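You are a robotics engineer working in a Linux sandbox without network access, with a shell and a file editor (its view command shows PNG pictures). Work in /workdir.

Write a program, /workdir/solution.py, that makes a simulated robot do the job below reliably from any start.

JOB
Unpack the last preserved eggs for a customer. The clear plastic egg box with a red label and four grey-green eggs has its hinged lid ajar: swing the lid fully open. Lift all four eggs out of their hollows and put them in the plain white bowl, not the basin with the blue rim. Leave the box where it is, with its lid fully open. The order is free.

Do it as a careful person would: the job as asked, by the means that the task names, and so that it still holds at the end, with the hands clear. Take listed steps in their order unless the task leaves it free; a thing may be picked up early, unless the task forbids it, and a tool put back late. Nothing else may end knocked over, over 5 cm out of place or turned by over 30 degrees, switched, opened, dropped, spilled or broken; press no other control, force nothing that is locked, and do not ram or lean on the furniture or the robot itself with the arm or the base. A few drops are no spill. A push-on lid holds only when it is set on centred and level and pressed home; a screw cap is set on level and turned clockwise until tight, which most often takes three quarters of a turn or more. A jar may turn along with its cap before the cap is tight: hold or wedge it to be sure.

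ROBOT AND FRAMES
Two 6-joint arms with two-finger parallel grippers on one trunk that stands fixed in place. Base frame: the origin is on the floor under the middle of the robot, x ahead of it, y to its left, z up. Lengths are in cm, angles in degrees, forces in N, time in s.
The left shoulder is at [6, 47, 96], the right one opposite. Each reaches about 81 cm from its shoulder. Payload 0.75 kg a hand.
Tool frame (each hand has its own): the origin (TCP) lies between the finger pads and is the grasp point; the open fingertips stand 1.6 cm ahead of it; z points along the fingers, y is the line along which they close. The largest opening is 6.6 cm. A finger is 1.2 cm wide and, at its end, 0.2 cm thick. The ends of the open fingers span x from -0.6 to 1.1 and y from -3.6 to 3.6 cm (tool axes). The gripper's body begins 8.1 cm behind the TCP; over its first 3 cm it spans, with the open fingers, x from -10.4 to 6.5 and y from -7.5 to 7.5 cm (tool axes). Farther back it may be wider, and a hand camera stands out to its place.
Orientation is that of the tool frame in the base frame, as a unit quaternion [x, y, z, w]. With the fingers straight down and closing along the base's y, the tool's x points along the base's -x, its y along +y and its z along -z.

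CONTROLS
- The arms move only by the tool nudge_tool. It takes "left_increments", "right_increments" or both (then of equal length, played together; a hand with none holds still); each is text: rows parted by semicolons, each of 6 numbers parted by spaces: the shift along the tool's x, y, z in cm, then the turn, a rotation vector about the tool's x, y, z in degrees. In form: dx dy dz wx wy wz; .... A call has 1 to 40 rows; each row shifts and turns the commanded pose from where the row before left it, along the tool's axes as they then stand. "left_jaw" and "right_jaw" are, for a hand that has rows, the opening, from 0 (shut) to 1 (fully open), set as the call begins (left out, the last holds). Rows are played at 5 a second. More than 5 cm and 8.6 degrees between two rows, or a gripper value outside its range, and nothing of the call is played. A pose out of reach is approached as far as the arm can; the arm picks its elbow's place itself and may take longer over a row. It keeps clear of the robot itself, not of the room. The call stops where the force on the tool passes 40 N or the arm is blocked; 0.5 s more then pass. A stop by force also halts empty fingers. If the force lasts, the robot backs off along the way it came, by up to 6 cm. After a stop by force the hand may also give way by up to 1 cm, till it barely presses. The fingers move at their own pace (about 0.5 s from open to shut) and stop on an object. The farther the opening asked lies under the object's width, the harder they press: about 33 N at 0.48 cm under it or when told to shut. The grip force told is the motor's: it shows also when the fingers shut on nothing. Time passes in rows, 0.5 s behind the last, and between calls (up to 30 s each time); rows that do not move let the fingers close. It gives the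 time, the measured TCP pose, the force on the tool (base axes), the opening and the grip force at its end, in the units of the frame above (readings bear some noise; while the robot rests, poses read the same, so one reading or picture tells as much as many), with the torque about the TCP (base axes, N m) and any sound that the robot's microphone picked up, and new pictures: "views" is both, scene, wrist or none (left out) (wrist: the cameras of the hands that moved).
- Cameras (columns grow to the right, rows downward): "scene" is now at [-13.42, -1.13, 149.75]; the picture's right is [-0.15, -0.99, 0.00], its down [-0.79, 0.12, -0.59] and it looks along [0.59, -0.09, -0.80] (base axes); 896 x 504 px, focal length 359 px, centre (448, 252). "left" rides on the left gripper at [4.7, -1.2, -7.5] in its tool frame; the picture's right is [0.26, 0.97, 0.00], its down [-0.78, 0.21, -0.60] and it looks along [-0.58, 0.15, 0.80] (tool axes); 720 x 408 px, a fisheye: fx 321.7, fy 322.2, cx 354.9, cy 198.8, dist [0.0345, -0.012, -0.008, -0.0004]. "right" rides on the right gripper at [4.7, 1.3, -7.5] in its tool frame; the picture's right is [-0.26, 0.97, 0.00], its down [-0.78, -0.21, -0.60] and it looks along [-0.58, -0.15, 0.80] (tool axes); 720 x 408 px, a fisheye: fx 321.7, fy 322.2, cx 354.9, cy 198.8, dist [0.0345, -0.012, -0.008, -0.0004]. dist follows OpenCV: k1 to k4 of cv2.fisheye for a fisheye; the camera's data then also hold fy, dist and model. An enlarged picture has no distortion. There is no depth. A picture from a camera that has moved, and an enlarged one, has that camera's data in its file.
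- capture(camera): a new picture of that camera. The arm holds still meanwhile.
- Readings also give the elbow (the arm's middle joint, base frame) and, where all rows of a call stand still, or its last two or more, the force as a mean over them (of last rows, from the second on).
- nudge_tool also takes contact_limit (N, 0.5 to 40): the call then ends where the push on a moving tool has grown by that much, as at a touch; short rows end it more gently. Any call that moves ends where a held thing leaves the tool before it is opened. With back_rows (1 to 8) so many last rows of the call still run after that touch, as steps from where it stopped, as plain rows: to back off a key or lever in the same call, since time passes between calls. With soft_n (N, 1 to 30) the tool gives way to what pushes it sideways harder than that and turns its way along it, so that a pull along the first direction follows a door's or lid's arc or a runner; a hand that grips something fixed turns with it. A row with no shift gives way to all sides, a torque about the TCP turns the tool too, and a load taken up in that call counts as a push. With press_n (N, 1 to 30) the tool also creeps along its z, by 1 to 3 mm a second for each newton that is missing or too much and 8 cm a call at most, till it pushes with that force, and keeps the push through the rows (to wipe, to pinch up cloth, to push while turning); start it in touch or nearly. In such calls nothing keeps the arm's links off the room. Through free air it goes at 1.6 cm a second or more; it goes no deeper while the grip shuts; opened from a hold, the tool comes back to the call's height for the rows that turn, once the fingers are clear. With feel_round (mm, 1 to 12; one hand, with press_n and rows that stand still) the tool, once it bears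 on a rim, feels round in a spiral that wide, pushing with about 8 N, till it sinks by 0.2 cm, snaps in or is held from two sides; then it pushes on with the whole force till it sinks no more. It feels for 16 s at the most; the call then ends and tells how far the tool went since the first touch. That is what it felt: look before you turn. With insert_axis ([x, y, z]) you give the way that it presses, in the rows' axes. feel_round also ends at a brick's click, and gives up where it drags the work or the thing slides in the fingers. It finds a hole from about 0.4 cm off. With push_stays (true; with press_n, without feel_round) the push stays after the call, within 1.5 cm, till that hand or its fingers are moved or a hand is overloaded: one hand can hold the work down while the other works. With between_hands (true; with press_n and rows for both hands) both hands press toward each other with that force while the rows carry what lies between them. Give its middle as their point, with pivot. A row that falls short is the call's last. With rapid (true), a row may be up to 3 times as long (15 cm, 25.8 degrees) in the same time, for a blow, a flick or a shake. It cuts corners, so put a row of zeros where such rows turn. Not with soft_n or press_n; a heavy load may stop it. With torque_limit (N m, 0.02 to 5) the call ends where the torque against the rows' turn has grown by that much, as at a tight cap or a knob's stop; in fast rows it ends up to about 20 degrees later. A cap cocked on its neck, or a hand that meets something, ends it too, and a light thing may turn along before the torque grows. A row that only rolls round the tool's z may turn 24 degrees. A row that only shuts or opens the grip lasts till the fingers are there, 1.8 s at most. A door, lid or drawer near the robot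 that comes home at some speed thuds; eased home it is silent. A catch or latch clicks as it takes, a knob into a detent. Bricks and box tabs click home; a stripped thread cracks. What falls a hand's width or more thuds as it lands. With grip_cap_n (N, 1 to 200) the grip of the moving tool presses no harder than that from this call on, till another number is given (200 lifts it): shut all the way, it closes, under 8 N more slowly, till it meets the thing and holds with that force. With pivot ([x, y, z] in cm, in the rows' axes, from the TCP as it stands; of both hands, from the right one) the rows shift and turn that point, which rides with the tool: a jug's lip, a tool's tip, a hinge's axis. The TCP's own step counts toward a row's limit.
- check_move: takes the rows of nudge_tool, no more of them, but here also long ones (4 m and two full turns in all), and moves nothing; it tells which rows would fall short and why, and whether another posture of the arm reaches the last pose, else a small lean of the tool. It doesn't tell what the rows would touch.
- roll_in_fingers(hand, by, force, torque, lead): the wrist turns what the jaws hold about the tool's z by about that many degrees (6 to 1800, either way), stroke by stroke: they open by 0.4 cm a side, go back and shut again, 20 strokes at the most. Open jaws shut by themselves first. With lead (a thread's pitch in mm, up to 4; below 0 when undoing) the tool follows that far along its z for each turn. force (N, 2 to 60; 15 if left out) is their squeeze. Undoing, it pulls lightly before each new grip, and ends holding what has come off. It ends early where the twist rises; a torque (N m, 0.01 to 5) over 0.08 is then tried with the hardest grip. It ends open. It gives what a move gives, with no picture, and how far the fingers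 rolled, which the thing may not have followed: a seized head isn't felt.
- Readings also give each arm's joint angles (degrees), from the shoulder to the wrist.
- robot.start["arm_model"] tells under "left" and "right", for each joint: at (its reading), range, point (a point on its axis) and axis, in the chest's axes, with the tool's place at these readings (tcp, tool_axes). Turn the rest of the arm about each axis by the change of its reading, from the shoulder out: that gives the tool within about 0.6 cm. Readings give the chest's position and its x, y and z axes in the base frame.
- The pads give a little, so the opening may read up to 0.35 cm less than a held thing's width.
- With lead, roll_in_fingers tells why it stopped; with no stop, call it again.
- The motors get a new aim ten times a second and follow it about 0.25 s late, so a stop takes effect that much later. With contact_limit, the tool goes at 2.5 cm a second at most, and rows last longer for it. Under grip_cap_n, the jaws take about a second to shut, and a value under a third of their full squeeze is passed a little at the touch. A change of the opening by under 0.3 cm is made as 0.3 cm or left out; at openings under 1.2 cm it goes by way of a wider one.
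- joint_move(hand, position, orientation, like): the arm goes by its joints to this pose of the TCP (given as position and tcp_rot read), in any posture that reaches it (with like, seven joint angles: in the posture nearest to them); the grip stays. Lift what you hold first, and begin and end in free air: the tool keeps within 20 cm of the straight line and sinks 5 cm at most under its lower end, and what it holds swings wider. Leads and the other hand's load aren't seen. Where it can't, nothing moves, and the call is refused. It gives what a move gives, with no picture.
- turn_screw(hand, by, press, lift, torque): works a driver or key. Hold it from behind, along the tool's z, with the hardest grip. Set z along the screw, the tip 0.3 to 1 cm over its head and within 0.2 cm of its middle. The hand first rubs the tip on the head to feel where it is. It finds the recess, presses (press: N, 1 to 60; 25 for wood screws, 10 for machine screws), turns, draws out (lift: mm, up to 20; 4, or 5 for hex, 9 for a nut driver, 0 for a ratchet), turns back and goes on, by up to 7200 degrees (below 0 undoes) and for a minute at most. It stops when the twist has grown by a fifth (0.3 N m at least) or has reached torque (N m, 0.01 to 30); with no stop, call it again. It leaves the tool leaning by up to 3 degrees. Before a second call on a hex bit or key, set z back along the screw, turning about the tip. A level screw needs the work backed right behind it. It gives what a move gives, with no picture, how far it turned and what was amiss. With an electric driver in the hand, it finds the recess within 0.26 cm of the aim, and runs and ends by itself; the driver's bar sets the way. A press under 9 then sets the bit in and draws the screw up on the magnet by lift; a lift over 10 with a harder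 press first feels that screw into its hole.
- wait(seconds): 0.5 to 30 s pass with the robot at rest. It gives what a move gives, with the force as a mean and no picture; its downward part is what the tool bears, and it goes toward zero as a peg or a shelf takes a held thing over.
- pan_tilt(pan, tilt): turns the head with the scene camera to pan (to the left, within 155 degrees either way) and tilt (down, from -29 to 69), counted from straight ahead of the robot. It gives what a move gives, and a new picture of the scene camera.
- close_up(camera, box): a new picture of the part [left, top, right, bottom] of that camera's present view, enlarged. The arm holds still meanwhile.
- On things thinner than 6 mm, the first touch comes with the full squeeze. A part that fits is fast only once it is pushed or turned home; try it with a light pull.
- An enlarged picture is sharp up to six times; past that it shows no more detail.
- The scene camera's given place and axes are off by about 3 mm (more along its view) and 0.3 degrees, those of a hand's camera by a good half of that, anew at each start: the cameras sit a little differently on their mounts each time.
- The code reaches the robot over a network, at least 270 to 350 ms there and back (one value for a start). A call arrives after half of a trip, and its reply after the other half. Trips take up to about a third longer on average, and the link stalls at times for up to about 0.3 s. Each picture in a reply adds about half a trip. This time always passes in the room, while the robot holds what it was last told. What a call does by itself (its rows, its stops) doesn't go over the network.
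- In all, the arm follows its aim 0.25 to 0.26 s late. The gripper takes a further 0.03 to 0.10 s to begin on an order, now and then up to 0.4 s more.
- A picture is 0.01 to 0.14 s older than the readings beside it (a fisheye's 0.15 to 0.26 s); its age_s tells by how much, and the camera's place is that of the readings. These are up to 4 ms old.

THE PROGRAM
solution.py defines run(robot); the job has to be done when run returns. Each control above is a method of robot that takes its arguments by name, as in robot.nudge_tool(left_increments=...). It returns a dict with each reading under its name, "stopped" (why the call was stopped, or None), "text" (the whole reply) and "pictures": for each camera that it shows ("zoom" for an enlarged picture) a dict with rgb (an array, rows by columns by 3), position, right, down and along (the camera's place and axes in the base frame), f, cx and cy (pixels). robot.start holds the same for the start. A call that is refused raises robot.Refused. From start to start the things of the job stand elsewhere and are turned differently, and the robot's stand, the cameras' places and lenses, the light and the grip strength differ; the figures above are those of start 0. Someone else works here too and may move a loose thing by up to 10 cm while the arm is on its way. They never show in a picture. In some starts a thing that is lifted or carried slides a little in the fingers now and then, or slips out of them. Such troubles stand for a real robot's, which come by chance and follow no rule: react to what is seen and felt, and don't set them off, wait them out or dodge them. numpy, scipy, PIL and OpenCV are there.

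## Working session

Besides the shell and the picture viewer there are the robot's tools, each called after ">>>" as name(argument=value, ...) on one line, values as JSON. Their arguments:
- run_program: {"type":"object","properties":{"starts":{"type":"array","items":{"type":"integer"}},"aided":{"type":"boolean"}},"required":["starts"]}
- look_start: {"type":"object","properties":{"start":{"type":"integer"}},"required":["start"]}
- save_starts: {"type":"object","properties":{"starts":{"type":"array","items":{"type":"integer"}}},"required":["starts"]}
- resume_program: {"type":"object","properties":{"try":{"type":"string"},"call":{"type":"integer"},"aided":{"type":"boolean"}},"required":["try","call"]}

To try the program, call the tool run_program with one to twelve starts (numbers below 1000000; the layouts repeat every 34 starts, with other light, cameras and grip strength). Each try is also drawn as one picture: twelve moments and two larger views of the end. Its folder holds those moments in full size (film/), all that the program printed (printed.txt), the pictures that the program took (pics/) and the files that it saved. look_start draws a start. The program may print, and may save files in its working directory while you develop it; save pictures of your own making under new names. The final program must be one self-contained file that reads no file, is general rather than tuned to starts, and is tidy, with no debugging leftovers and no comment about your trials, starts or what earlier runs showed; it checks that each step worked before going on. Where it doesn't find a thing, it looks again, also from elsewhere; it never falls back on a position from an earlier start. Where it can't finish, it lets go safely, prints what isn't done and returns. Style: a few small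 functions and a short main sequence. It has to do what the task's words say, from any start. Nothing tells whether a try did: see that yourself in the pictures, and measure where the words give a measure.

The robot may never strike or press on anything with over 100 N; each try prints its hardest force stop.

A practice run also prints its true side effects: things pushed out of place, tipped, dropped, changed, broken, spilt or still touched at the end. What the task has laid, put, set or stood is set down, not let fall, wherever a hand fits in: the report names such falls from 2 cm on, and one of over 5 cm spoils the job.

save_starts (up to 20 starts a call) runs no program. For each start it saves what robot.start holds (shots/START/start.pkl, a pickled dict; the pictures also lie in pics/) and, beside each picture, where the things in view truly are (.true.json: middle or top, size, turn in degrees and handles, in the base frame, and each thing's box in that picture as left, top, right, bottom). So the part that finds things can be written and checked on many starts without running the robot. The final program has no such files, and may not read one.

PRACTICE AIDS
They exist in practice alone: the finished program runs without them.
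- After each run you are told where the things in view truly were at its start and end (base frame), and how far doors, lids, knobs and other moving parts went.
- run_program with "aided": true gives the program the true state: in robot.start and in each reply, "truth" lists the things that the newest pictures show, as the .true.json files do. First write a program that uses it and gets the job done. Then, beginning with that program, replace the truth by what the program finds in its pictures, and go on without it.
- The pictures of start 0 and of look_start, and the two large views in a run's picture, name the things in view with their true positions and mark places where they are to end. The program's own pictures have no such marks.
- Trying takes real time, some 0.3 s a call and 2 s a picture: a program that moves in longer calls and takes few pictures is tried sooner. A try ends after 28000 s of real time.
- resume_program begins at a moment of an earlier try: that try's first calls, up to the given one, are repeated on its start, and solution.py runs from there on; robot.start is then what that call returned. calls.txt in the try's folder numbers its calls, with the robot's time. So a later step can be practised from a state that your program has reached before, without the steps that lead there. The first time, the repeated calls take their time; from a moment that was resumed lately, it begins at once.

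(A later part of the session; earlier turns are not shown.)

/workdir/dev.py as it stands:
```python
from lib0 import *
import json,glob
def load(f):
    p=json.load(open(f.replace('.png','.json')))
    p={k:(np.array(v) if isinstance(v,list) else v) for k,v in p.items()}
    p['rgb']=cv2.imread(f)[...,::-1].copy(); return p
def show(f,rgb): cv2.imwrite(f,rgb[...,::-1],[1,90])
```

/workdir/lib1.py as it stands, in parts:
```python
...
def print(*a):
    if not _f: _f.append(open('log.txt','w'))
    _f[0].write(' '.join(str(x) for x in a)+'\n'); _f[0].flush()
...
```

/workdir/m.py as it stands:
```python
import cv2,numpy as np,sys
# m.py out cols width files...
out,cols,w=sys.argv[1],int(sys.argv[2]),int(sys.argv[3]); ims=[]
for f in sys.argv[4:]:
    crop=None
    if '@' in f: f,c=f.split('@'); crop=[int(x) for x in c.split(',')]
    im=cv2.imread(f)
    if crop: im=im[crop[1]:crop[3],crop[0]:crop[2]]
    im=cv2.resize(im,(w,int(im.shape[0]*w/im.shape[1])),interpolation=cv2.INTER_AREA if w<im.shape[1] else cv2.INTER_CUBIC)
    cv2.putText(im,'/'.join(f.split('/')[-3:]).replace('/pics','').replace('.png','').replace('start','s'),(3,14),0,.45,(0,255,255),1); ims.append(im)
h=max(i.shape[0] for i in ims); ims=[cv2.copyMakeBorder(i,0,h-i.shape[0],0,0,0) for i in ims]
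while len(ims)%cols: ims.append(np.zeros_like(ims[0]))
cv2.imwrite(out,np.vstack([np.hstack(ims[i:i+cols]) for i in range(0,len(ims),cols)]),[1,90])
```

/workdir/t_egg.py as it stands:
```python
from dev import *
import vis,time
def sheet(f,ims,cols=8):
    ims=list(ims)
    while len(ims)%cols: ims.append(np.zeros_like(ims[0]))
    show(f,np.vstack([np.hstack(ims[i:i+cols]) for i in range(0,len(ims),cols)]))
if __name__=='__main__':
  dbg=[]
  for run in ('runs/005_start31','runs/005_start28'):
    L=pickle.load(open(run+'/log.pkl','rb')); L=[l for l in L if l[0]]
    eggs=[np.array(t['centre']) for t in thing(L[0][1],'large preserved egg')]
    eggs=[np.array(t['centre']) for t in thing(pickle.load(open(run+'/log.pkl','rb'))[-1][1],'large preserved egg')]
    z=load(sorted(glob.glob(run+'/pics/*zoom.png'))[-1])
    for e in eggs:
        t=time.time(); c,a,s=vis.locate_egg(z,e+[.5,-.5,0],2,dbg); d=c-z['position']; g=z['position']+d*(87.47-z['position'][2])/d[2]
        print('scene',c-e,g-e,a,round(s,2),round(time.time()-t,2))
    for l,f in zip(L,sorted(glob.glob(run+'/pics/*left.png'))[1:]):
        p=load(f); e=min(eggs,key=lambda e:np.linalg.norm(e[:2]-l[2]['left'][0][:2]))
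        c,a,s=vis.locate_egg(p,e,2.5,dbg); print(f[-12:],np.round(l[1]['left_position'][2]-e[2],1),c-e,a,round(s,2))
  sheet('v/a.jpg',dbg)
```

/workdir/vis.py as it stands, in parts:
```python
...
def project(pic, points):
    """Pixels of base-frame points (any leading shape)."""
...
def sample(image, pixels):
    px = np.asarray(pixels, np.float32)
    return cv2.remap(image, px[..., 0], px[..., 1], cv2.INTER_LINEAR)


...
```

View /workdir/v/a.jpg

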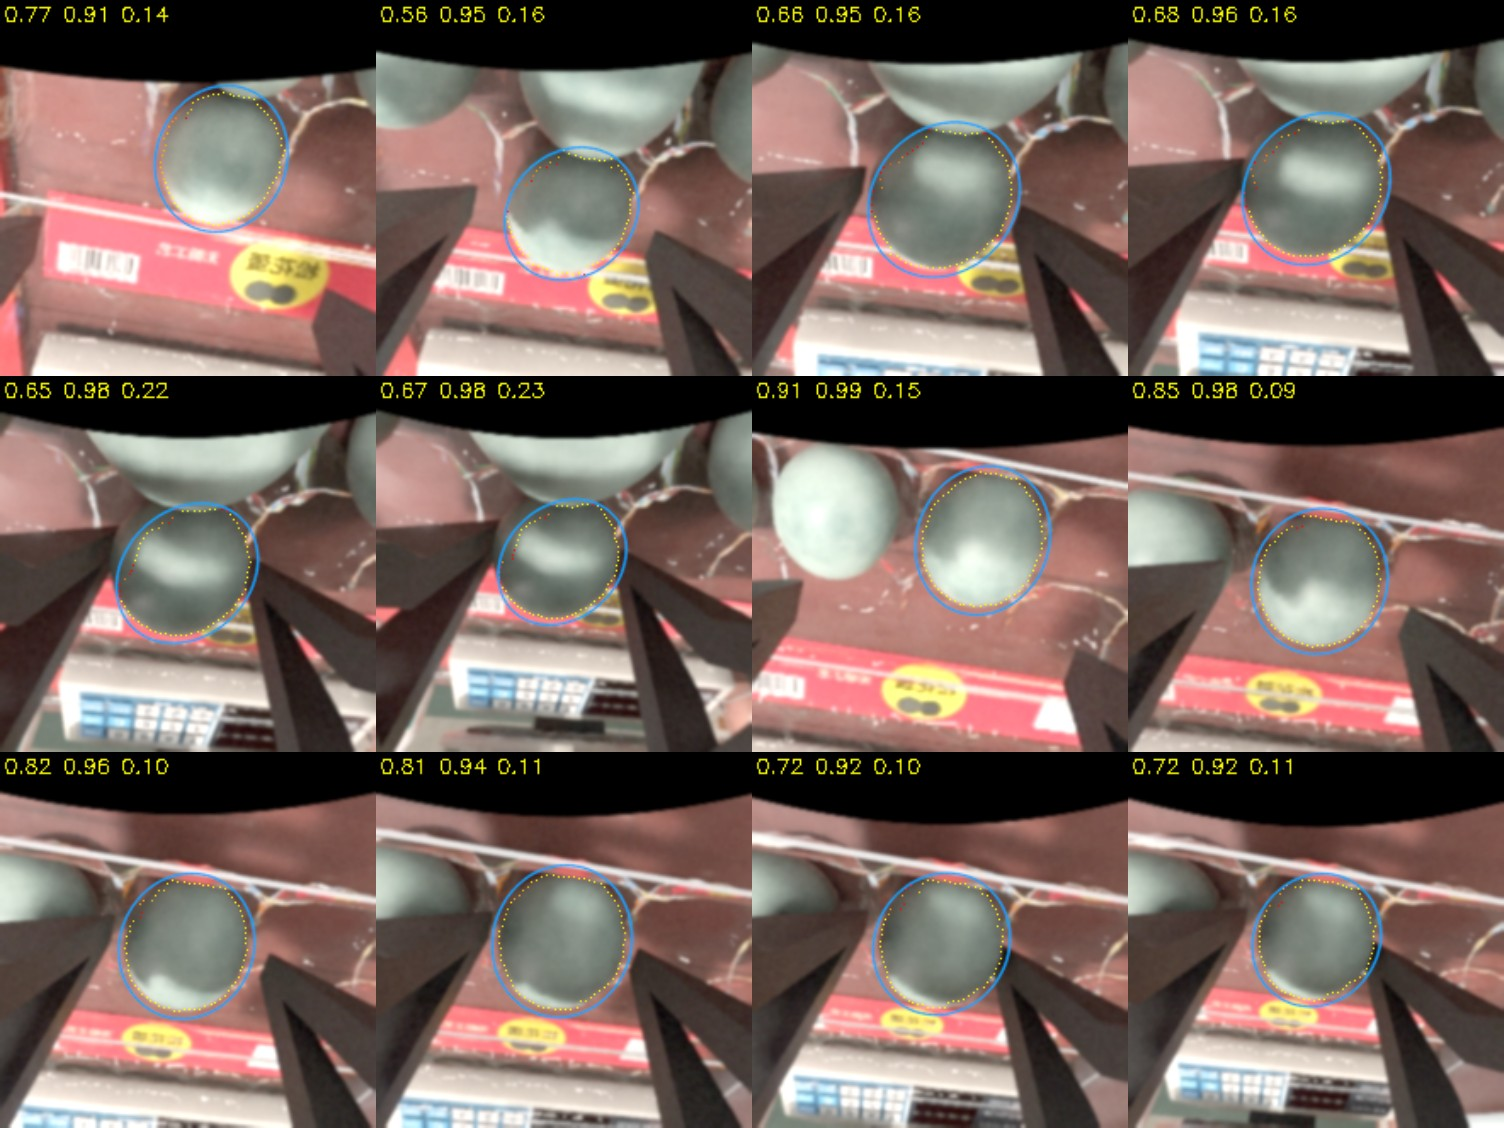

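```bash
cd /workdir && grep -a "left t" runs/006_start31/log.txt | sed -E 's/ +/ /g; s/ w .*//' | awk 'NR<=4 || /grip|lift|present|give/ || /^ left/' | cut -c1-170; python3 - <<'E'
import pickle
L=pickle.load(open('runs/006_start31/log.pkl','rb'))
import re
seen=set()
for tag,r,c in L:
    t=r['text']
    extra=[l for l in t.split('\n') if not re.match(r'(time_s|left_|right_|chest|head|truth)',l)]
    k=re.sub(r'[-\d.]+','#',' '.join(extra))[:300]
    if k not in seen: seen.add(k); print(tag,'|',' '.join(extra)[:600])
print([k for k in L[5][1]])
E
```

```text
 left t 6.4 cmd [33.88 27.9 93.5 ] err [-0. 0.22 0.25] rerr [ 0.03 -0.26 0.41] F [-6.0, 8.4, 3.2]
 left t 13.6 cmd [57. 27.9 88.69] err [ 0.2 -0.21 0.62] rerr [-0.44 -0.27 -0.12] F [1.8, -1.6, 6.6]
 left t 15.9 cmd [ 46.35 27.9 103.3 ] err [ 0.34 0.14 -1.46] rerr [0.52 1.58 0.33] F [2.1, -0.7, -7.8]
 left t 18.3 cmd [44.03 16.5 95.04] err [ 0.09 -0.13 0.64] rerr [-0.32 -0.51 -0.17] F [-0.6, -0.9, 5.5]
grip left t 41.1 cmd [47.37 18.42 86.74] err [0.13 0.03 0.26] rerr [-0.23 -0.15 0.66] F [-4.2, 3.1, 3.4]
lift left t 43.5 cmd [47.37 18.42 93.74] err [-0.04 0.26 -1.95] rerr [1.35 1.47 0.24] F [1.6, 0.3, -10.1]
present left t 49.7 cmd [44.49 1.41 99.32] err [ 0.05 0.1 -0.03] rerr [ 0.28 -0.14 0.07] F [-14.7, 9.8, -0.2]
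give left t 71.6 cmd [44.49 1.41 99.32] err [ 0.21 0.12 -0.2 ] rerr [ 0.53 -0.25 0.04] F [-7.6, 5.5, -1.8]
 left t 73.8 cmd [ 44.49 9.6 105.05] err [ 0.5 -0.21 -1.4 ] rerr [1. 1.16 0.13] F [16.6, -10.0, -1.0]
 left t 78.6 cmd [ 37.5 33.9 108.4] err [ 0.18 -0.19 -0.85] rerr [ 0.27 1.11 -0.19] F [1.9, -0.5, -7.3]
 left t 99.7 cmd [38.23 21.9 95.04] err [ 0.07 -0.09 -0.03] rerr [-0.09 0.08 -0.13] F [0.4, -1.1, 5.8]
grip left t 124.5 cmd [40.39 24.03 86.73] err [ 0.68 -0.54 1.28] rerr [-0.65 -1.79 -0.93] F [-1.8, -2.4, 21.2]
lift left t 126.9 cmd [40.39 24.03 93.73] err [-0.15 0.19 -1.91] rerr [1.49 2.05 0.15] F [1.5, -1.8, -9.8]
present left t 133.0 cmd [ 44.45 3.18 101.24] err [-0.02 0.07 -0.98] rerr [1.18 0.4 0.07] F [-15.0, 9.4, -1.6]
give left t 150.1 cmd [ 44.45 3.18 101.24] err [ 0.11 0.04 -0.96] rerr [ 1. 0.51 -0.08] F [-7.3, 3.0, 0.4]
 left t 152.3 cmd [ 44.45 11.38 106.97] err [ 0.55 -0.44 -2.11] rerr [1.25 1.78 0.08] F [15.8, -9.1, -0.8]
 left t 156.8 cmd [ 37.5 33.9 108.4] err [ 0.34 -0.3 -1.44] rerr [ 0.53 1.81 -0.37] F [2.2, -1.6, -7.1]
 left t 177.9 cmd [38.33 16.5 95.04] err [ 0.06 -0.25 -0.8 ] rerr [ 0.17 0.89 -0.32] F [0.6, -1.4, 6.2]
grip left t 207.0 cmd [39.93 19.59 87.38] err [ 0.3 -0.42 -0.31] rerr [-0.66 0.08 0.46] F [1.8, -3.5, 11.5]
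lift left t 209.9 cmd [39.93 19.59 94.38] err [-0.24 0.17 -2.81] rerr [ 2.26 2.62 -0.3 ] F [2.2, -2.1, -9.5]
present left t 216.1 cmd [44.38 2.43 99.06] err [-0.04 -0.05 -1.67] rerr [ 1.29 1.08 -0.2 ] F [-12.6, 8.3, -0.6]
give left t 233.4 cmd [44.38 2.43 99.06] err [ 0.09 -0.09 -1.68] rerr [ 1.07 1.16 -0.06] F [-8.5, 5.1, 0.6]
 left t 235.6 cmd [ 44.38 10.62 104.8 ] err [ 0.48 -0.45 -2.94] rerr [ 1.33 2.64 -0.19] F [15.6, -9.5, -0.6]
 left t 240.2 cmd [ 37.5 33.9 108.4] err [ 0.46 -0.43 -2.08] rerr [ 1.12 2.28 -0.39] F [3.6, -1.0, -7.4]
 left t 261.6 cmd [38.33 11.1 95.04] err [-0.08 -0.13 -1.81] rerr [ 0.87 1.47 -0.31] F [-1.1, 0.2, 6.0]
grip left t 283.2 cmd [40.9 11.42 90.09] err [-0.09 0.07 -2.15] rerr [ 1.19 1.47 -0.14] F [-1.7, 0.2, 4.2]
lift left t 285.7 cmd [40.9 11.42 97.09] err [-0.13 0.08 -4.43] rerr [ 3.03 3.2 -0.05] F [0.6, -1.6, -10.3]
present left t 291.6 cmd [ 44.37 2.73 100.47] err [-0.59 1.26 -2.28] rerr [ 6.08 5.83 13.66] F [0.7, -1.0, 0.7]
give left t 318.4 cmd [43.78 3.99 98.19] err [ 3.07 4.86 -3.59] rerr [5.74 0.11 2.19] F [0.7, -0.1, 0.7]
 left t 320.6 cmd [ 43.78 12.18 103.93] err [ 2.91 4.13 -3.97] rerr [6.47 1.16 2.41] F [10.0, -5.5, -4.1]
 left t 325.1 cmd [ 37.5 33.9 108.4] err [ 1.88 3.21 -1.29] rerr [5.64 0.87 1.69] F [1.4, -0.5, -7.4]
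 | right joints allow a turn about the tool's z of: [160.0, -180.0]
 | left joints allow a turn about the tool's z of: [300.0, -40.0]
lower | right joints allow a turn about the tool's z of: [130.0, -210.0] stopped in row 16 (right hand): the force on the tool changed by as much as was asked; the commanded pose now lies on the row's line, as far along as the tool got
present | left joints allow a turn about the tool's z of: [110.0, -240.0] stopped in row 20 (left hand): the held thing left the tool; the commanded pose is now the measured one
  sh | right joints allow a turn about the tool's z of: [170.0, -170.0] stops so far: 1, the hardest at 40 N stopped in row 6 (right hand): the force on the tool passed its limit at 40 N (the readings are from after the stop) (hand on the other arm); the commanded pose is now the measured one
take | right joints allow a turn about the tool's z of: [180.0, -170.0] stops so far: 2, the hardest at 40 N
give | left joints allow a turn about the tool's z of: [110.0, -240.0] stops so far: 2, the hardest at 40 N
lower | right joints allow a turn about the tool's z of: [130.0, -210.0] stops so far: 2, the hardest at 40 N stopped in row 8 (right hand): the force on the tool changed by as much as was asked; the commanded pose now lies on the row's line, as far along as the tool got
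['stopped', 'text', 'time_s', 'left_position', 'left_tcp_rot', 'left_contact_force', 'left_wrist_torque', 'left_width', 'left_grasp_force', 'left_joint angles', 'left_elbow', 'right_position', 'right_tcp_rot', 'right_contact_force', 'right_wrist_torque', 'right_width', 'right_grasp_force', 'right_joint angles', 'right_elbow', "left joints allow a turn about the tool's z of", 'chest position', 'chest axes', 'head pan, tilt', 'truth']
```

```bash
cd /workdir && python3 - <<'E'
from dev import *
import vis
rows=[]
for s in range(34):
    p=load(f'shots/{s}/pics/000_scene.png'); T=json.load(open(f'shots/{s}/pics/000_scene.true.json'))['things']
    L=np.log(cv2.GaussianBlur(p['rgb'].astype(np.float32),(0,0),1.2)+8)
    def at(P):
        px=vis.project(p,np.array(P,float)); v=vis.sample(L,px[None,None])[0,0]; return [np.exp(v[1])-8,v[1]-v[0],v[2]-v[1]]
    eg=sorted([t['centre'] for t in T if 'preserved' in t['name']])[:3]
    e=max((at(c) for c in eg),key=lambda v:v[1])
    bw=[t['centre'] for t in T if 'bowl' in t['name']][0]
    piv=np.array([t['pivot'] for t in T if 'lid' in t['name']][0])
    a=np.radians(23.6); u=np.array([-np.cos(a),0,np.sin(a)]); n=np.array([np.sin(a),0,np.cos(a)])
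    rows.append(e+at([bw[0]+2,bw[1],93.5])+at([bw[0]-8,bw[1]-12,85])+at(piv+4.05*u+2.8*n+[0,1.6,0])+at(piv+4.05*u+2.8*n+[0,-4,0]))
r=np.array(rows)
for k,nm in enumerate(['egg','bowl','counter','logo','label']):
    print(nm); print(np.percentile(r[:,3*k:3*k+3],[0,10,30,50,70,90,100],axis=0).T)
E
python3 m.py v/a.jpg 2 780 runs/006_start31/pics/002_scene.png runs/006_start31/pics/055_right.png runs/006_start31/pics/166_right.png runs/006_start31/pics/174_zoom.png runs/004_start0/pics/$(ls runs/004_start0/pics | grep 'zoom.png' | head -1) runs/006_start31/pics/055_scene.png
```

```text
egg
[[132.64 153.32 181.97 215.13 221.26 240.04 253.93]
 [  0.04   0.09   0.12   0.13   0.14   0.17   0.2 ]
 [ -0.14  -0.1   -0.07  -0.05  -0.03  -0.01   0.  ]]
bowl
[[ 34.31  48.16 238.84 247.42 254.39 254.75 254.94]
 [ -0.08  -0.02  -0.01  -0.     0.     0.02   0.06]
 [ -0.12  -0.04  -0.01  -0.     0.     0.01   0.09]]
counter
[[ 79.7  104.9  116.67 132.56 140.9  160.75 184.89]
 [ -0.43  -0.4   -0.35  -0.31  -0.27  -0.01   0.06]
 [ -0.11  -0.09  -0.04  -0.01   0.     0.04   0.27]]
logo
[[143.66 175.1  198.3  208.07 220.23 235.42 250.43]
 [ -0.46  -0.27  -0.15  -0.1   -0.07  -0.03   0.01]
 [ -0.86  -0.73  -0.62  -0.5   -0.29  -0.14  -0.01]]
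label
[[ 90.75 100.07 124.27 144.04 160.15 170.32 193.76]
 [ -0.88  -0.82  -0.62  -0.5   -0.42  -0.36  -0.22]
 [ -0.03  -0.01   0.01   0.03   0.05   0.08   0.12]]
```

View /workdir/v/a.jpg

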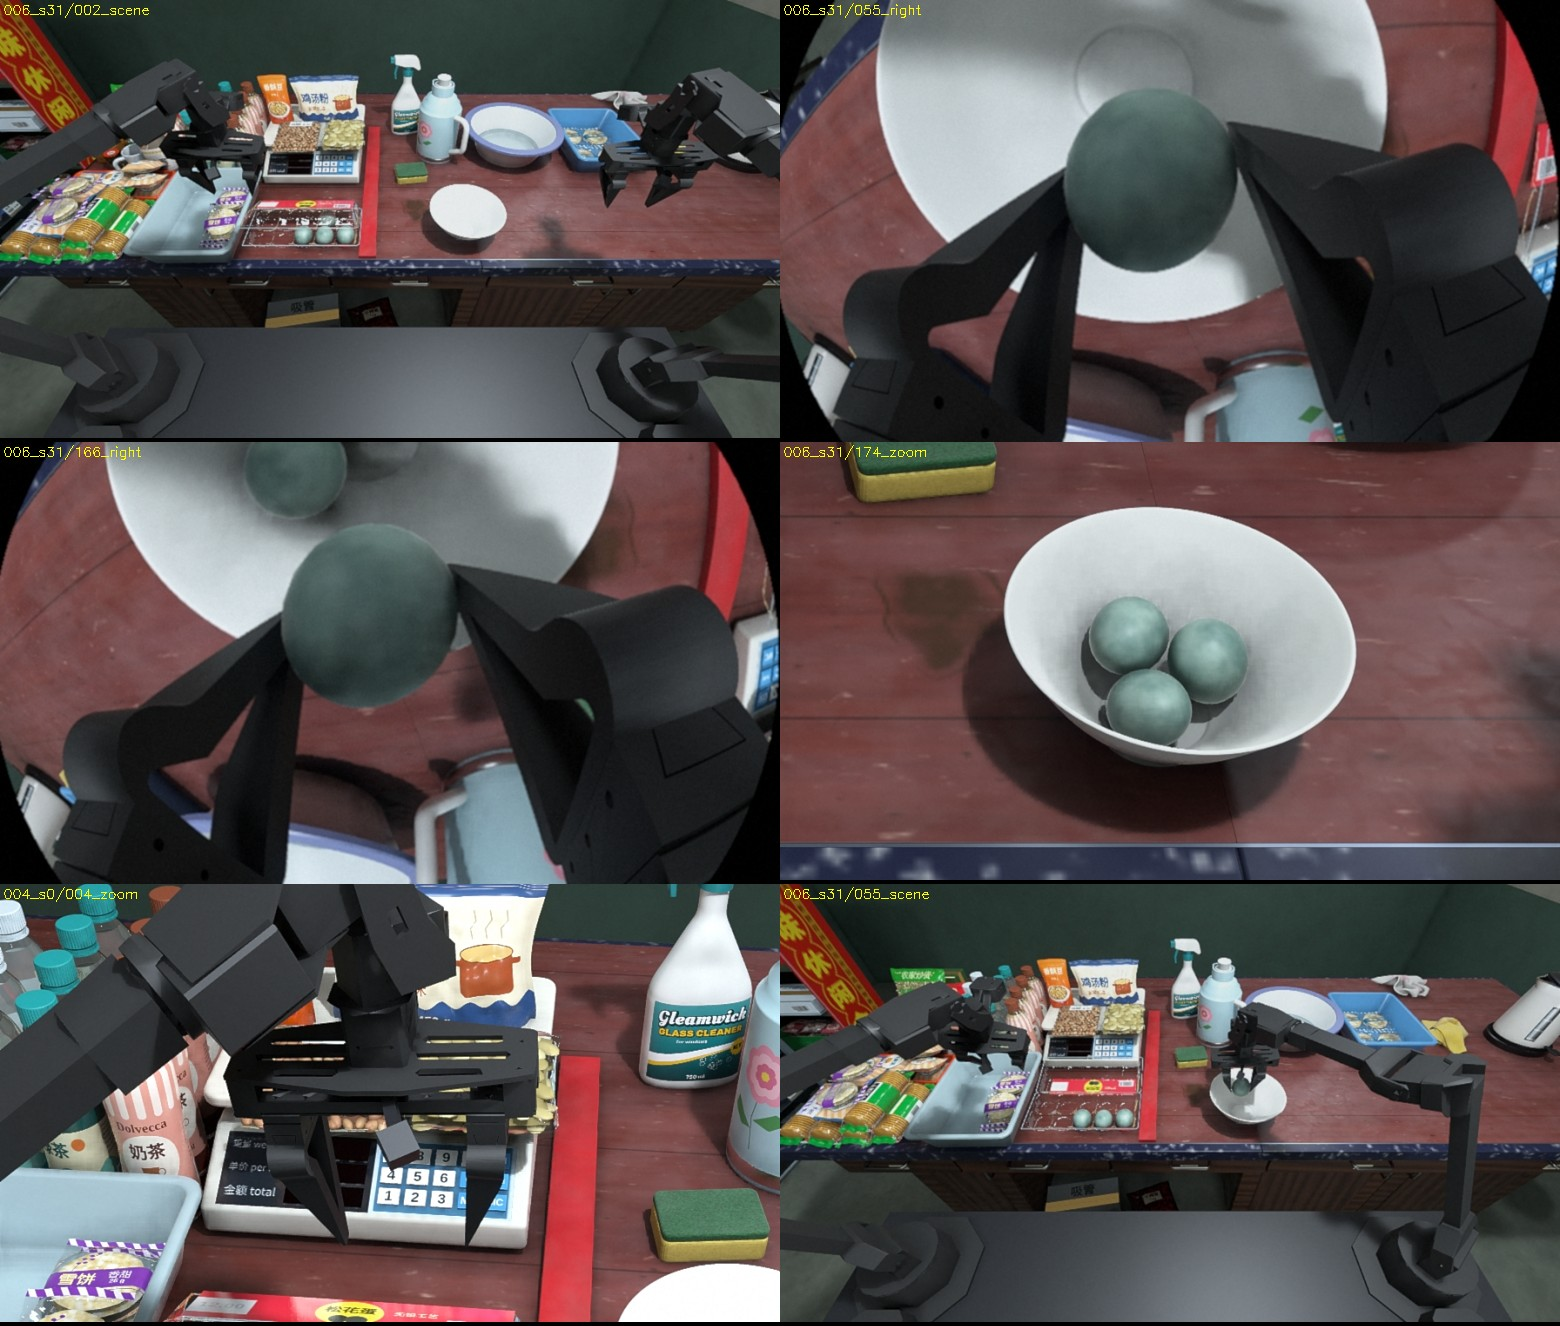

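```bash
mkdir -p /workdir/src && cd /workdir && cat > src/see.py <<'E'
"""Swing the egg box's lid fully open and lay its four eggs in the white bowl.

Lengths are in cm and angles in degrees, in the robot's base frame.
"""
from collections import namedtuple

import cv2
import numpy as np
from scipy.spatial.transform import Rotation

X, Y, Z = np.eye(3)
RING = np.exp(2j * np.pi * np.arange(48) / 48)

COUNTER = 85.0
WORK_MIDDLE, WORK_REACH = np.array([46.0, -3.0]), np.array([22.0, 45.0])
EGG_RADIUS, EGG_LEVEL = 2.25, COUNTER + 2.4
BOWL_RADIUS, BOWL_RIM = 9.45, COUNTER + 8.5
BOX_DEPTH, BOX_HALF_LENGTH, BOX_RIM = 12.9, 14.5, COUNTER + 2.8
LID_HOLLOW, LOGO_FROM_HINGE = 2.8, 4.05

Box = namedtuple("Box", "x y yaw lid")  # the hinge's middle, the box's turn, the lid's angle


def unit(v):
    return v / np.linalg.norm(v, axis=-1, keepdims=True)


def ramp(value, low, high):
    """0 at low, 1 at high, and 0 where the value is unknown."""
    return np.nan_to_num(np.clip((value - low) / (high - low), 0, 1))


def prepare(pic):
    """Add the picture's log colours, and a map of its thin bright lines, in a frame of NaN."""
    colours = np.log(cv2.GaussianBlur(pic["rgb"].astype(np.float32), (0, 0), 1.1) + 8)
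    lines = cv2.morphologyEx(colours[..., 1], cv2.MORPH_TOPHAT, np.ones((9, 9)))
    lines = np.tanh(lines / 0.25)
    layers = np.dstack([colours, lines + cv2.GaussianBlur(lines, (0, 0), 3)])
    return dict(pic, layers=np.pad(layers, [(1, 1), (1, 1), (0, 0)], constant_values=np.nan))


def project(pic, points):
    """The columns and rows at which points show in a picture."""
    rel = points - np.asarray(pic["position"])
    x, y, z = (rel @ np.asarray(pic[axis]) for axis in ("right", "down", "along"))
    scale = 1 / np.maximum(z, 1e-6)
    if pic.get("model") == "fisheye":
        side = np.hypot(x, y) + 1e-9
        angle = np.arctan2(side, z)
        scale = angle * np.polyval([*pic["dist"][::-1], 1], angle ** 2) / side
    return pic["cx"] + pic["f"] * x * scale, pic["cy"] + pic.get("fy", pic["f"]) * y * scale


def sample(pic, points):
    """Log red, green and blue and the line strength that the picture shows at points."""
    columns, rows = project(pic, points)
    height, width, _ = pic["layers"].shape
    values = pic["layers"][np.clip(rows + 1, 0, height - 1).astype(int),
                           np.clip(columns + 1, 0, width - 1).astype(int)]
    return np.moveaxis(values, -1, 0)


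def search(score, middle, reach, first=3000, keep=60, rounds=50):
    """The parameters within reach of the middle that score best, and their score."""
    rng = np.random.default_rng(0)
    middle, reach = np.array(middle, float), np.array(reach, float)
    tries = rng.uniform(-1, 1, (first, len(middle)))
    marks = np.concatenate([score(middle + reach * part) for part in np.array_split(tries, first // 1000)])
    for _ in range(rounds):
        best = np.argsort(-marks)[:keep]
        base, one, other = tries[rng.choice(best, (3, keep))]
        new = np.clip(base + 0.7 * (one - other), -1, 1)
        tries, marks = np.r_[tries[best], new], np.r_[marks[best], score(middle + reach * new)]
    return middle + reach * tries[marks.argmax()], marks.max()


def egg_outlines(pic, eggs):
    sight = eggs[:, :3] - pic["position"]
    far = np.linalg.norm(sight, axis=1, keepdims=True)
    across = unit(np.cross(pic["down"], sight))
    stretch = eggs[:, 3:4] + 1j * eggs[:, 4:5]
    oval = (RING * (1 + abs(stretch)) + stretch * RING.conj()) * EGG_RADIUS
    oval /= np.sqrt(np.maximum(1 - (EGG_RADIUS / far) ** 2, 0.1))
    return oval.real[..., None] * across[:, None] + oval.imag[..., None] * np.cross(sight / far, across)[:, None], far, stretch


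def egg_score(pic, eggs):
    """How well grey-green ovals show, for rows of centre and stretch."""
    outline, far, stretch = egg_outlines(pic, eggs)
    gap = max(0.03, 1.3 * far.mean() / pic["f"] / EGG_RADIUS)
    scales = np.array([0.45, 0.88 - gap, 1 - gap, 1 + gap, 1.12 + gap])
    red, green, blue, _ = sample(pic, eggs[:, None, :3] + scales[:, None, None, None] * outline)
    tint = green - red
    eggy = ramp(tint, -0.02, 0.07) * ramp(tint, 0.45, 0.33) * ramp(abs(blue - green + 0.06), 0.22, 0.13)
    step = np.nan_to_num(abs(green[2] - green[3]) + 2 * np.maximum(tint[2] - tint[3], 0))
    edge = step / (step + 0.2) * (0.3 + 0.7 * eggy[1])
    marks = (edge + 0.3 * eggy[1] * (1 - eggy[4])).mean(1) * np.sqrt(eggy[:2].mean((0, 2)))
    return marks - 3 * np.maximum(abs(stretch[:, 0]) - 0.1, 0)


def find_egg(pic, guess, slack, known=()):
    """The centre of an egg within slack of the guess, other than the known ones, and its score."""
    def score(eggs):
        taken = sum(np.linalg.norm(eggs[:, :3] - other, axis=1) < 3.3 for other in known)
        return egg_score(pic, eggs) - taken
    egg, mark = search(score, [*guess, 0, 0], [*(np.ones(3) * slack), 0.1, 0.1])
    find_egg.last = egg
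    return egg[:3], mark


def bowl_score(pic, centres):
    """How well a white disc of the bowl's size, with no pale or blue rim round it, shows."""
    circle = np.stack([RING.real, RING.imag, 0 * RING.real], 1)
    gap = max(0.1, 1.5 * np.linalg.norm(centres.mean(0) - pic["position"]) / pic["f"])
    radii = BOWL_RADIUS + np.array([-3, -1.2, -gap, gap, 1.2])
    red, green, blue, _ = sample(pic, centres[:, None] + radii[:, None, None, None] * circle)
    white = ramp(abs(green - red) + abs(blue - green), 0.3, 0.15) * ramp(blue, 4.2, 4.8)
    edge = ramp(blue[2] - blue[3], 0, 0.6) + 0.5 * ramp(blue[1] - blue[4], 0.1, 0.5)
    return (white[1] * (edge + 0.3 * white[0]) * (1 - ramp(blue[4] - red[4], 0.1, 0.3))).mean(1) / 1.8


def box_points(boxes, swing, out, along, hollow=0):
    """Points of boxes: so far out from the hinge and along it, swung up from the base's rim."""
    swing = np.radians(swing)
    ahead = hollow * np.sin(swing) - out * np.cos(swing)
    flat = boxes[:, :1] + 1j * boxes[:, 1:2] + (ahead + 1j * along) * np.exp(1j * np.radians(boxes[:, 2:3]))
    up = BOX_RIM + out * np.sin(swing) + hollow * np.cos(swing)
    return np.stack(np.broadcast_arrays(flat.real, flat.imag, up), -1)


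def box_score(pic, boxes):
    """How well the white rims of base and lid, the red label and its yellow logo show."""
    side, front = np.linspace(1, BOX_DEPTH - 1, 10), np.linspace(-13, 13, 20)
    out = np.r_[side, side, np.full(20, BOX_DEPTH)]
    along = np.r_[np.repeat([-BOX_HALF_LENGTH, BOX_HALF_LENGTH], 10), front]
    lid = boxes[:, 3:]
    base_rim, lid_rim = (ramp(sample(pic, box_points(boxes, swing, out, along))[3], 0, 2).mean(1) for swing in (0, lid))
    spot = 1.7 * RING[::4]
    red, green, blue, _ = sample(pic, box_points(boxes, lid, LOGO_FROM_HINGE + spot.real, spot.imag, LID_HOLLOW))
    logo = (ramp(green - blue, 0.1, 0.5) * ramp(red - green, -0.15, -0.05)).mean(1)
    out, along = np.meshgrid([2.2, 4, 6], [-7, -5, -3.5, 3.5, 5, 7])
    red, green, _, _ = sample(pic, box_points(boxes, lid, out.ravel(), along.ravel(), LID_HOLLOW))
    label = ramp(red - green, 0.3, 0.7).mean(1)
    return 0.4 * base_rim + 0.25 * lid_rim + 0.2 * logo + 0.15 * label
E
cat > t1.py <<'E'
import sys; sys.path.insert(0,'src')
from dev import *
import see,time
from t_egg import sheet
def tile(p,egg,s,size=260):
    o=see.egg_outlines(p,egg[None])[0][0]
    u,v=see.project(p,egg[:3]+o); cu,cv_=u.mean(),v.mean(); r=1.5*max(np.ptp(u),np.ptp(v))/2; k=size/2/r
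    M=np.array([[k,0,size/2-k*(cu-.5)],[0,k,size/2-k*(cv_-.5)]])
    im=cv2.warpAffine((255*(p['rgb']/255)**.6).astype(np.uint8),M,(size,size),flags=cv2.INTER_LINEAR)
    for a,b in zip(u,v): cv2.circle(im,(int((size/2+k*(a-cu))*8),int((size/2+k*(b-cv_))*8)),6,(255,255,0),-1,cv2.LINE_AA,3)
    cv2.putText(im,s,(2,12),0,.42,(0,255,255)); return im
if __name__=='__main__':
  R='runs/006_start31/pics/'; dbg=[]
  L=[l for l in open('runs/006_start31/log.txt') if l.startswith(('  see','  final','  inhand'))]
  fs=[f for f in sorted(glob.glob(R+'*left.png')+glob.glob(R+'*right.png'))[2:] if f[-13:-10] not in ('055','058','061','111','114','117','166','169','172')]
  for f,l in list(zip(fs,L))[:36]:
    p=see.prepare(load(f)); left='left' in f[-9:]
    A=np.stack([p['right'],p['down'],p['along']],1); sg=1 if left else -1
    B=np.array([[sg*0.26,0.97,0],[-.78,sg*.21,-.6],[-.58,sg*.15,.8]]).T; Rt=A@B.T; tcp=p['position']-Rt@np.array([4.7,-sg*1.27,-7.5])
    v=np.array(l.split('[')[1].split(']')[0].split(),float); g=tcp+Rt@v if 'inhand' in l else v
    t=time.time(); c,s=see.find_egg(p,g,2.)
    print(f[-13:-4],l.split()[0],c,Rt.T@(c-tcp),'old',Rt.T@(g-tcp),round(s,2),round(2*np.hypot(*see.find_egg.last[3:]),2),round(time.time()-t,2)); dbg.append(tile(p,see.find_egg.last,f[-13:-4]+' %.2f'%s,200))
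  sheet('v/a.jpg',dbg,8)
E
python3 t1.py
```

```text
/008_left see [46.15 17.71 85.33] [ 1.73  1.31 10.31] old [1.92 1.12 9.48] 0.88 0.19 0.18
/011_left see [47.85 18.52 85.  ] [-1.23  0.94  6.47] old [-0.88  0.65  5.72] 0.86 0.2 0.15
/017_left see [47.64 18.62 85.69] [-0.07  0.29  2.93] old [0.06 0.15 2.5 ] 0.9 0.19 0.13
/020_left see [47.47 18.53 85.99] [ 0.25 -0.04  2.09] old [ 0.33 -0.08  1.9 ] 0.92 0.2 0.14
/024_left final [47.64 18.5  86.14] [ 0.13 -0.02  0.97] old [-0.26  0.11  1.35] 0.89 0.15 0.13
/029_left inhand [46.68 18.71 91.86] [ 0.66 -0.01 -0.28] old [ 0.61  0.01 -0.3 ] 0.98 0.06 0.16
/032_left inhand [44.82  0.34 99.34] [-0.83  0.21  0.96] old [ 0.78  0.02 -0.35] 0.44 0.18 0.13
034_right see [44.42  1.39 98.66] [0.37 0.2  7.97] old [0.44 0.24 7.79] 1.02 0.1 0.13
040_right see [44.55  1.29 98.42] [ 0.19 -0.17  5.08] old [ 0.21 -0.13  4.96] 1.05 0.11 0.12
044_right see [44.46  0.89 98.55] [ 0.46 -0.17  2.45] old [ 0.53 -0.14  2.28] 1.07 0.09 0.14
046_right final [44.62  0.87 98.43] [ 0.08 -0.17  0.71] old [ 0.3  -0.15  0.46] 1.05 0.12 0.14
052_right inhand [44.44  0.73 98.46] [ 0.31 -0.31  0.49] old [ 0.3  -0.28  0.31] 1.14 0.08 0.14
056_right inhand [ 44.17 -18.28  95.47] [ 0.2  -0.33  0.48] old [ 0.17 -0.4   0.3 ] 0.83 0.08 0.15
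/067_left see [39.98 23.32 86.23] [1.42 1.46 8.75] old [1.49 1.46 8.62] 1.12 0.15 0.13
/069_left see [40.52 23.63 86.49] [-0.26  0.27  4.88] old [-0.23  0.28  4.8 ] 1.11 0.08 0.11
/075_left see [40.94 23.7  86.41] [-0.11 -0.04  2.95] old [-0.05 -0.05  2.81] 1.08 0.12 0.15
/078_left see [40.74 23.59 86.73] [ 0.43 -0.14  1.78] old [ 0.39 -0.11  1.89] 1.01 0.07 0.16
/084_left final [41.47 23.91 86.23] [0.3  0.42 1.7 ] old [0.51 0.26 1.27] 0.99 0.15 0.14
/090_left inhand [39.89 24.32 89.42] [1.13 0.   2.17] old [1.17 0.04 2.25] 1.15 0.14 0.12
/093_left inhand [44.53  0.4  97.87] [0.15 0.01 3.76] old [1.44 0.06 2.22] 0.65 0.15 0.12
095_right see [44.45  1.52 97.72] [ 0.31 -0.61  8.25] old [ 0.42 -0.59  7.93] 1.14 0.04 0.13
097_right see [44.43  1.24 97.64] [ 0.28 -0.24  5.16] old [ 0.25 -0.26  5.18] 1.12 0.03 0.11
100_right see [44.45  1.06 97.56] [ 0.41 -0.17  2.62] old [ 0.39 -0.16  2.62] 1.12 0.01 0.14
102_right final [44.53  0.95 97.5 ] [ 0.22 -0.15  0.53] old [ 0.25 -0.14  0.48] 1.12 0.02 0.12
108_right inhand [44.55  1.   97.36] [ 0.21 -0.29  0.55] old [ 0.22 -0.24  0.3 ] 1.13 0.04 0.14
112_right inhand [ 44.17 -23.46  96.56] [ 0.18 -0.31  0.62] old [ 0.21 -0.37  0.42] 0.83 0.05 0.12
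/122_left see [39.22 18.79 86.42] [1.84 2.41 7.62] old [1.91 2.44 7.57] 1.13 0.13 0.1
/127_left see [39.65 18.98 86.55] [-0.26 -0.13  4.84] old [-0.21 -0.16  4.75] 1.11 0.08 0.12
/132_left see [39.96 18.99 86.57] [-0.02  0.03  3.01] old [0.   0.01 3.  ] 1.06 0.06 0.12
/136_left see [40.64 19.15 86.15] [-0.21  0.18  2.28] old [-0.02  0.04  1.93] 1.0 0.15 0.13
/142_left final [42.03 19.23 85.93] [-0.64  0.34  2.03] old [-0.48  0.22  1.68] 0.94 0.2 0.12
/147_left inhand [40.14 19.93 91.13] [-0.24  0.09  0.52] old [-0.19  0.12  0.39] 1.04 0.08 0.14
/149_left inhand [44.69  0.22 97.72] [-1.62  0.25  1.58] old [-0.01  0.13  0.28] 0.4 0.13 0.12
151_right see [44.22  1.25 97.09] [ 0.71 -0.61  8.28] old [ 0.79 -0.6   8.08] 1.1 0.09 0.11
154_right see [44.24  1.04 96.93] [ 0.22 -0.33  5.23] old [ 0.27 -0.32  5.07] 1.09 0.09 0.12
156_right see [44.25  0.81 96.87] [ 0.29 -0.24  2.72] old [ 0.32 -0.24  2.68] 1.11 0.07 0.15
```

View /workdir/v/a.jpg

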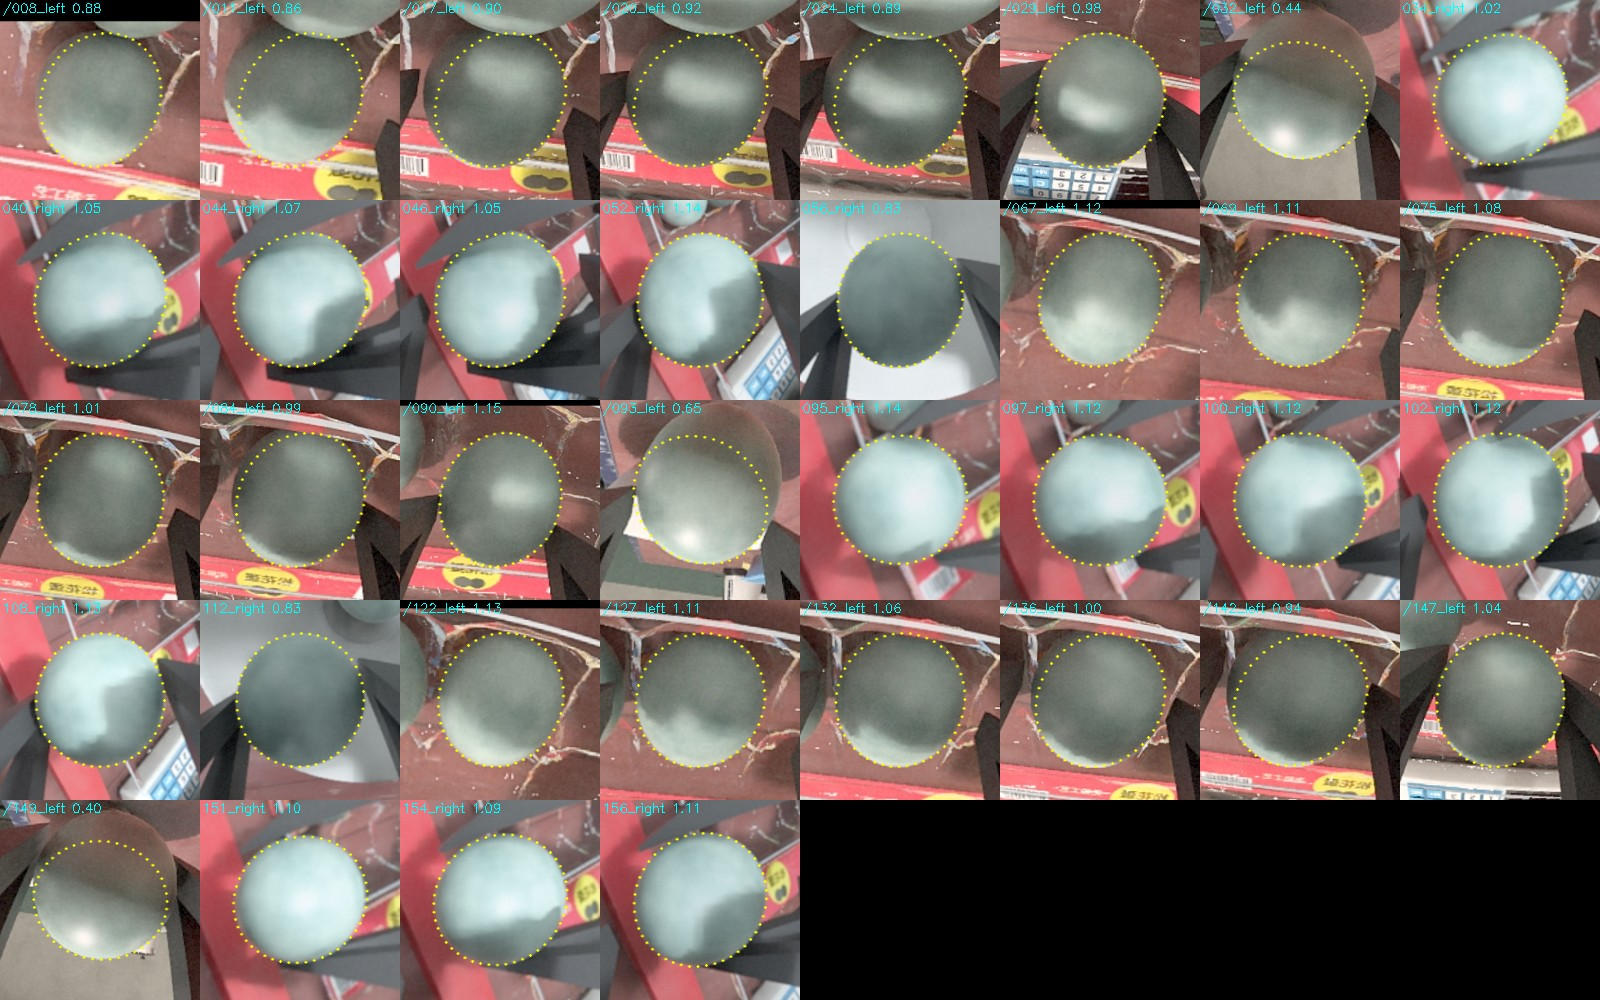

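```bash
cd /workdir && python3 - <<'E'
import sys; sys.path.insert(0,'src')
from dev import *
import see
R='runs/006_start31/pics/'
ims=[]
for n in ('011','024','084','142','032'):
    p=load(R+n+'_left.png'); L=np.log(cv2.GaussianBlur(p['rgb'].astype(np.float32),(0,0),1.3)+8)[40:280,235:475]
    g=lambda a:np.hypot(cv2.Sobel(a,5,1,0),cv2.Sobel(a,5,0,1))/8
    col=[(L[...,1]-3)/2.5,(L[...,1]-L[...,0])*2+.6,g(L[...,1])*14,g(L[...,1]-L[...,0])*25]
    ims.append(np.vstack([cv2.resize(np.clip(c*255,0,255).astype(np.uint8),(310,310)) for c in col]))
cv2.imwrite('v/a.jpg',np.hstack(ims),[1,92])
E
```

```text
(no output)
```

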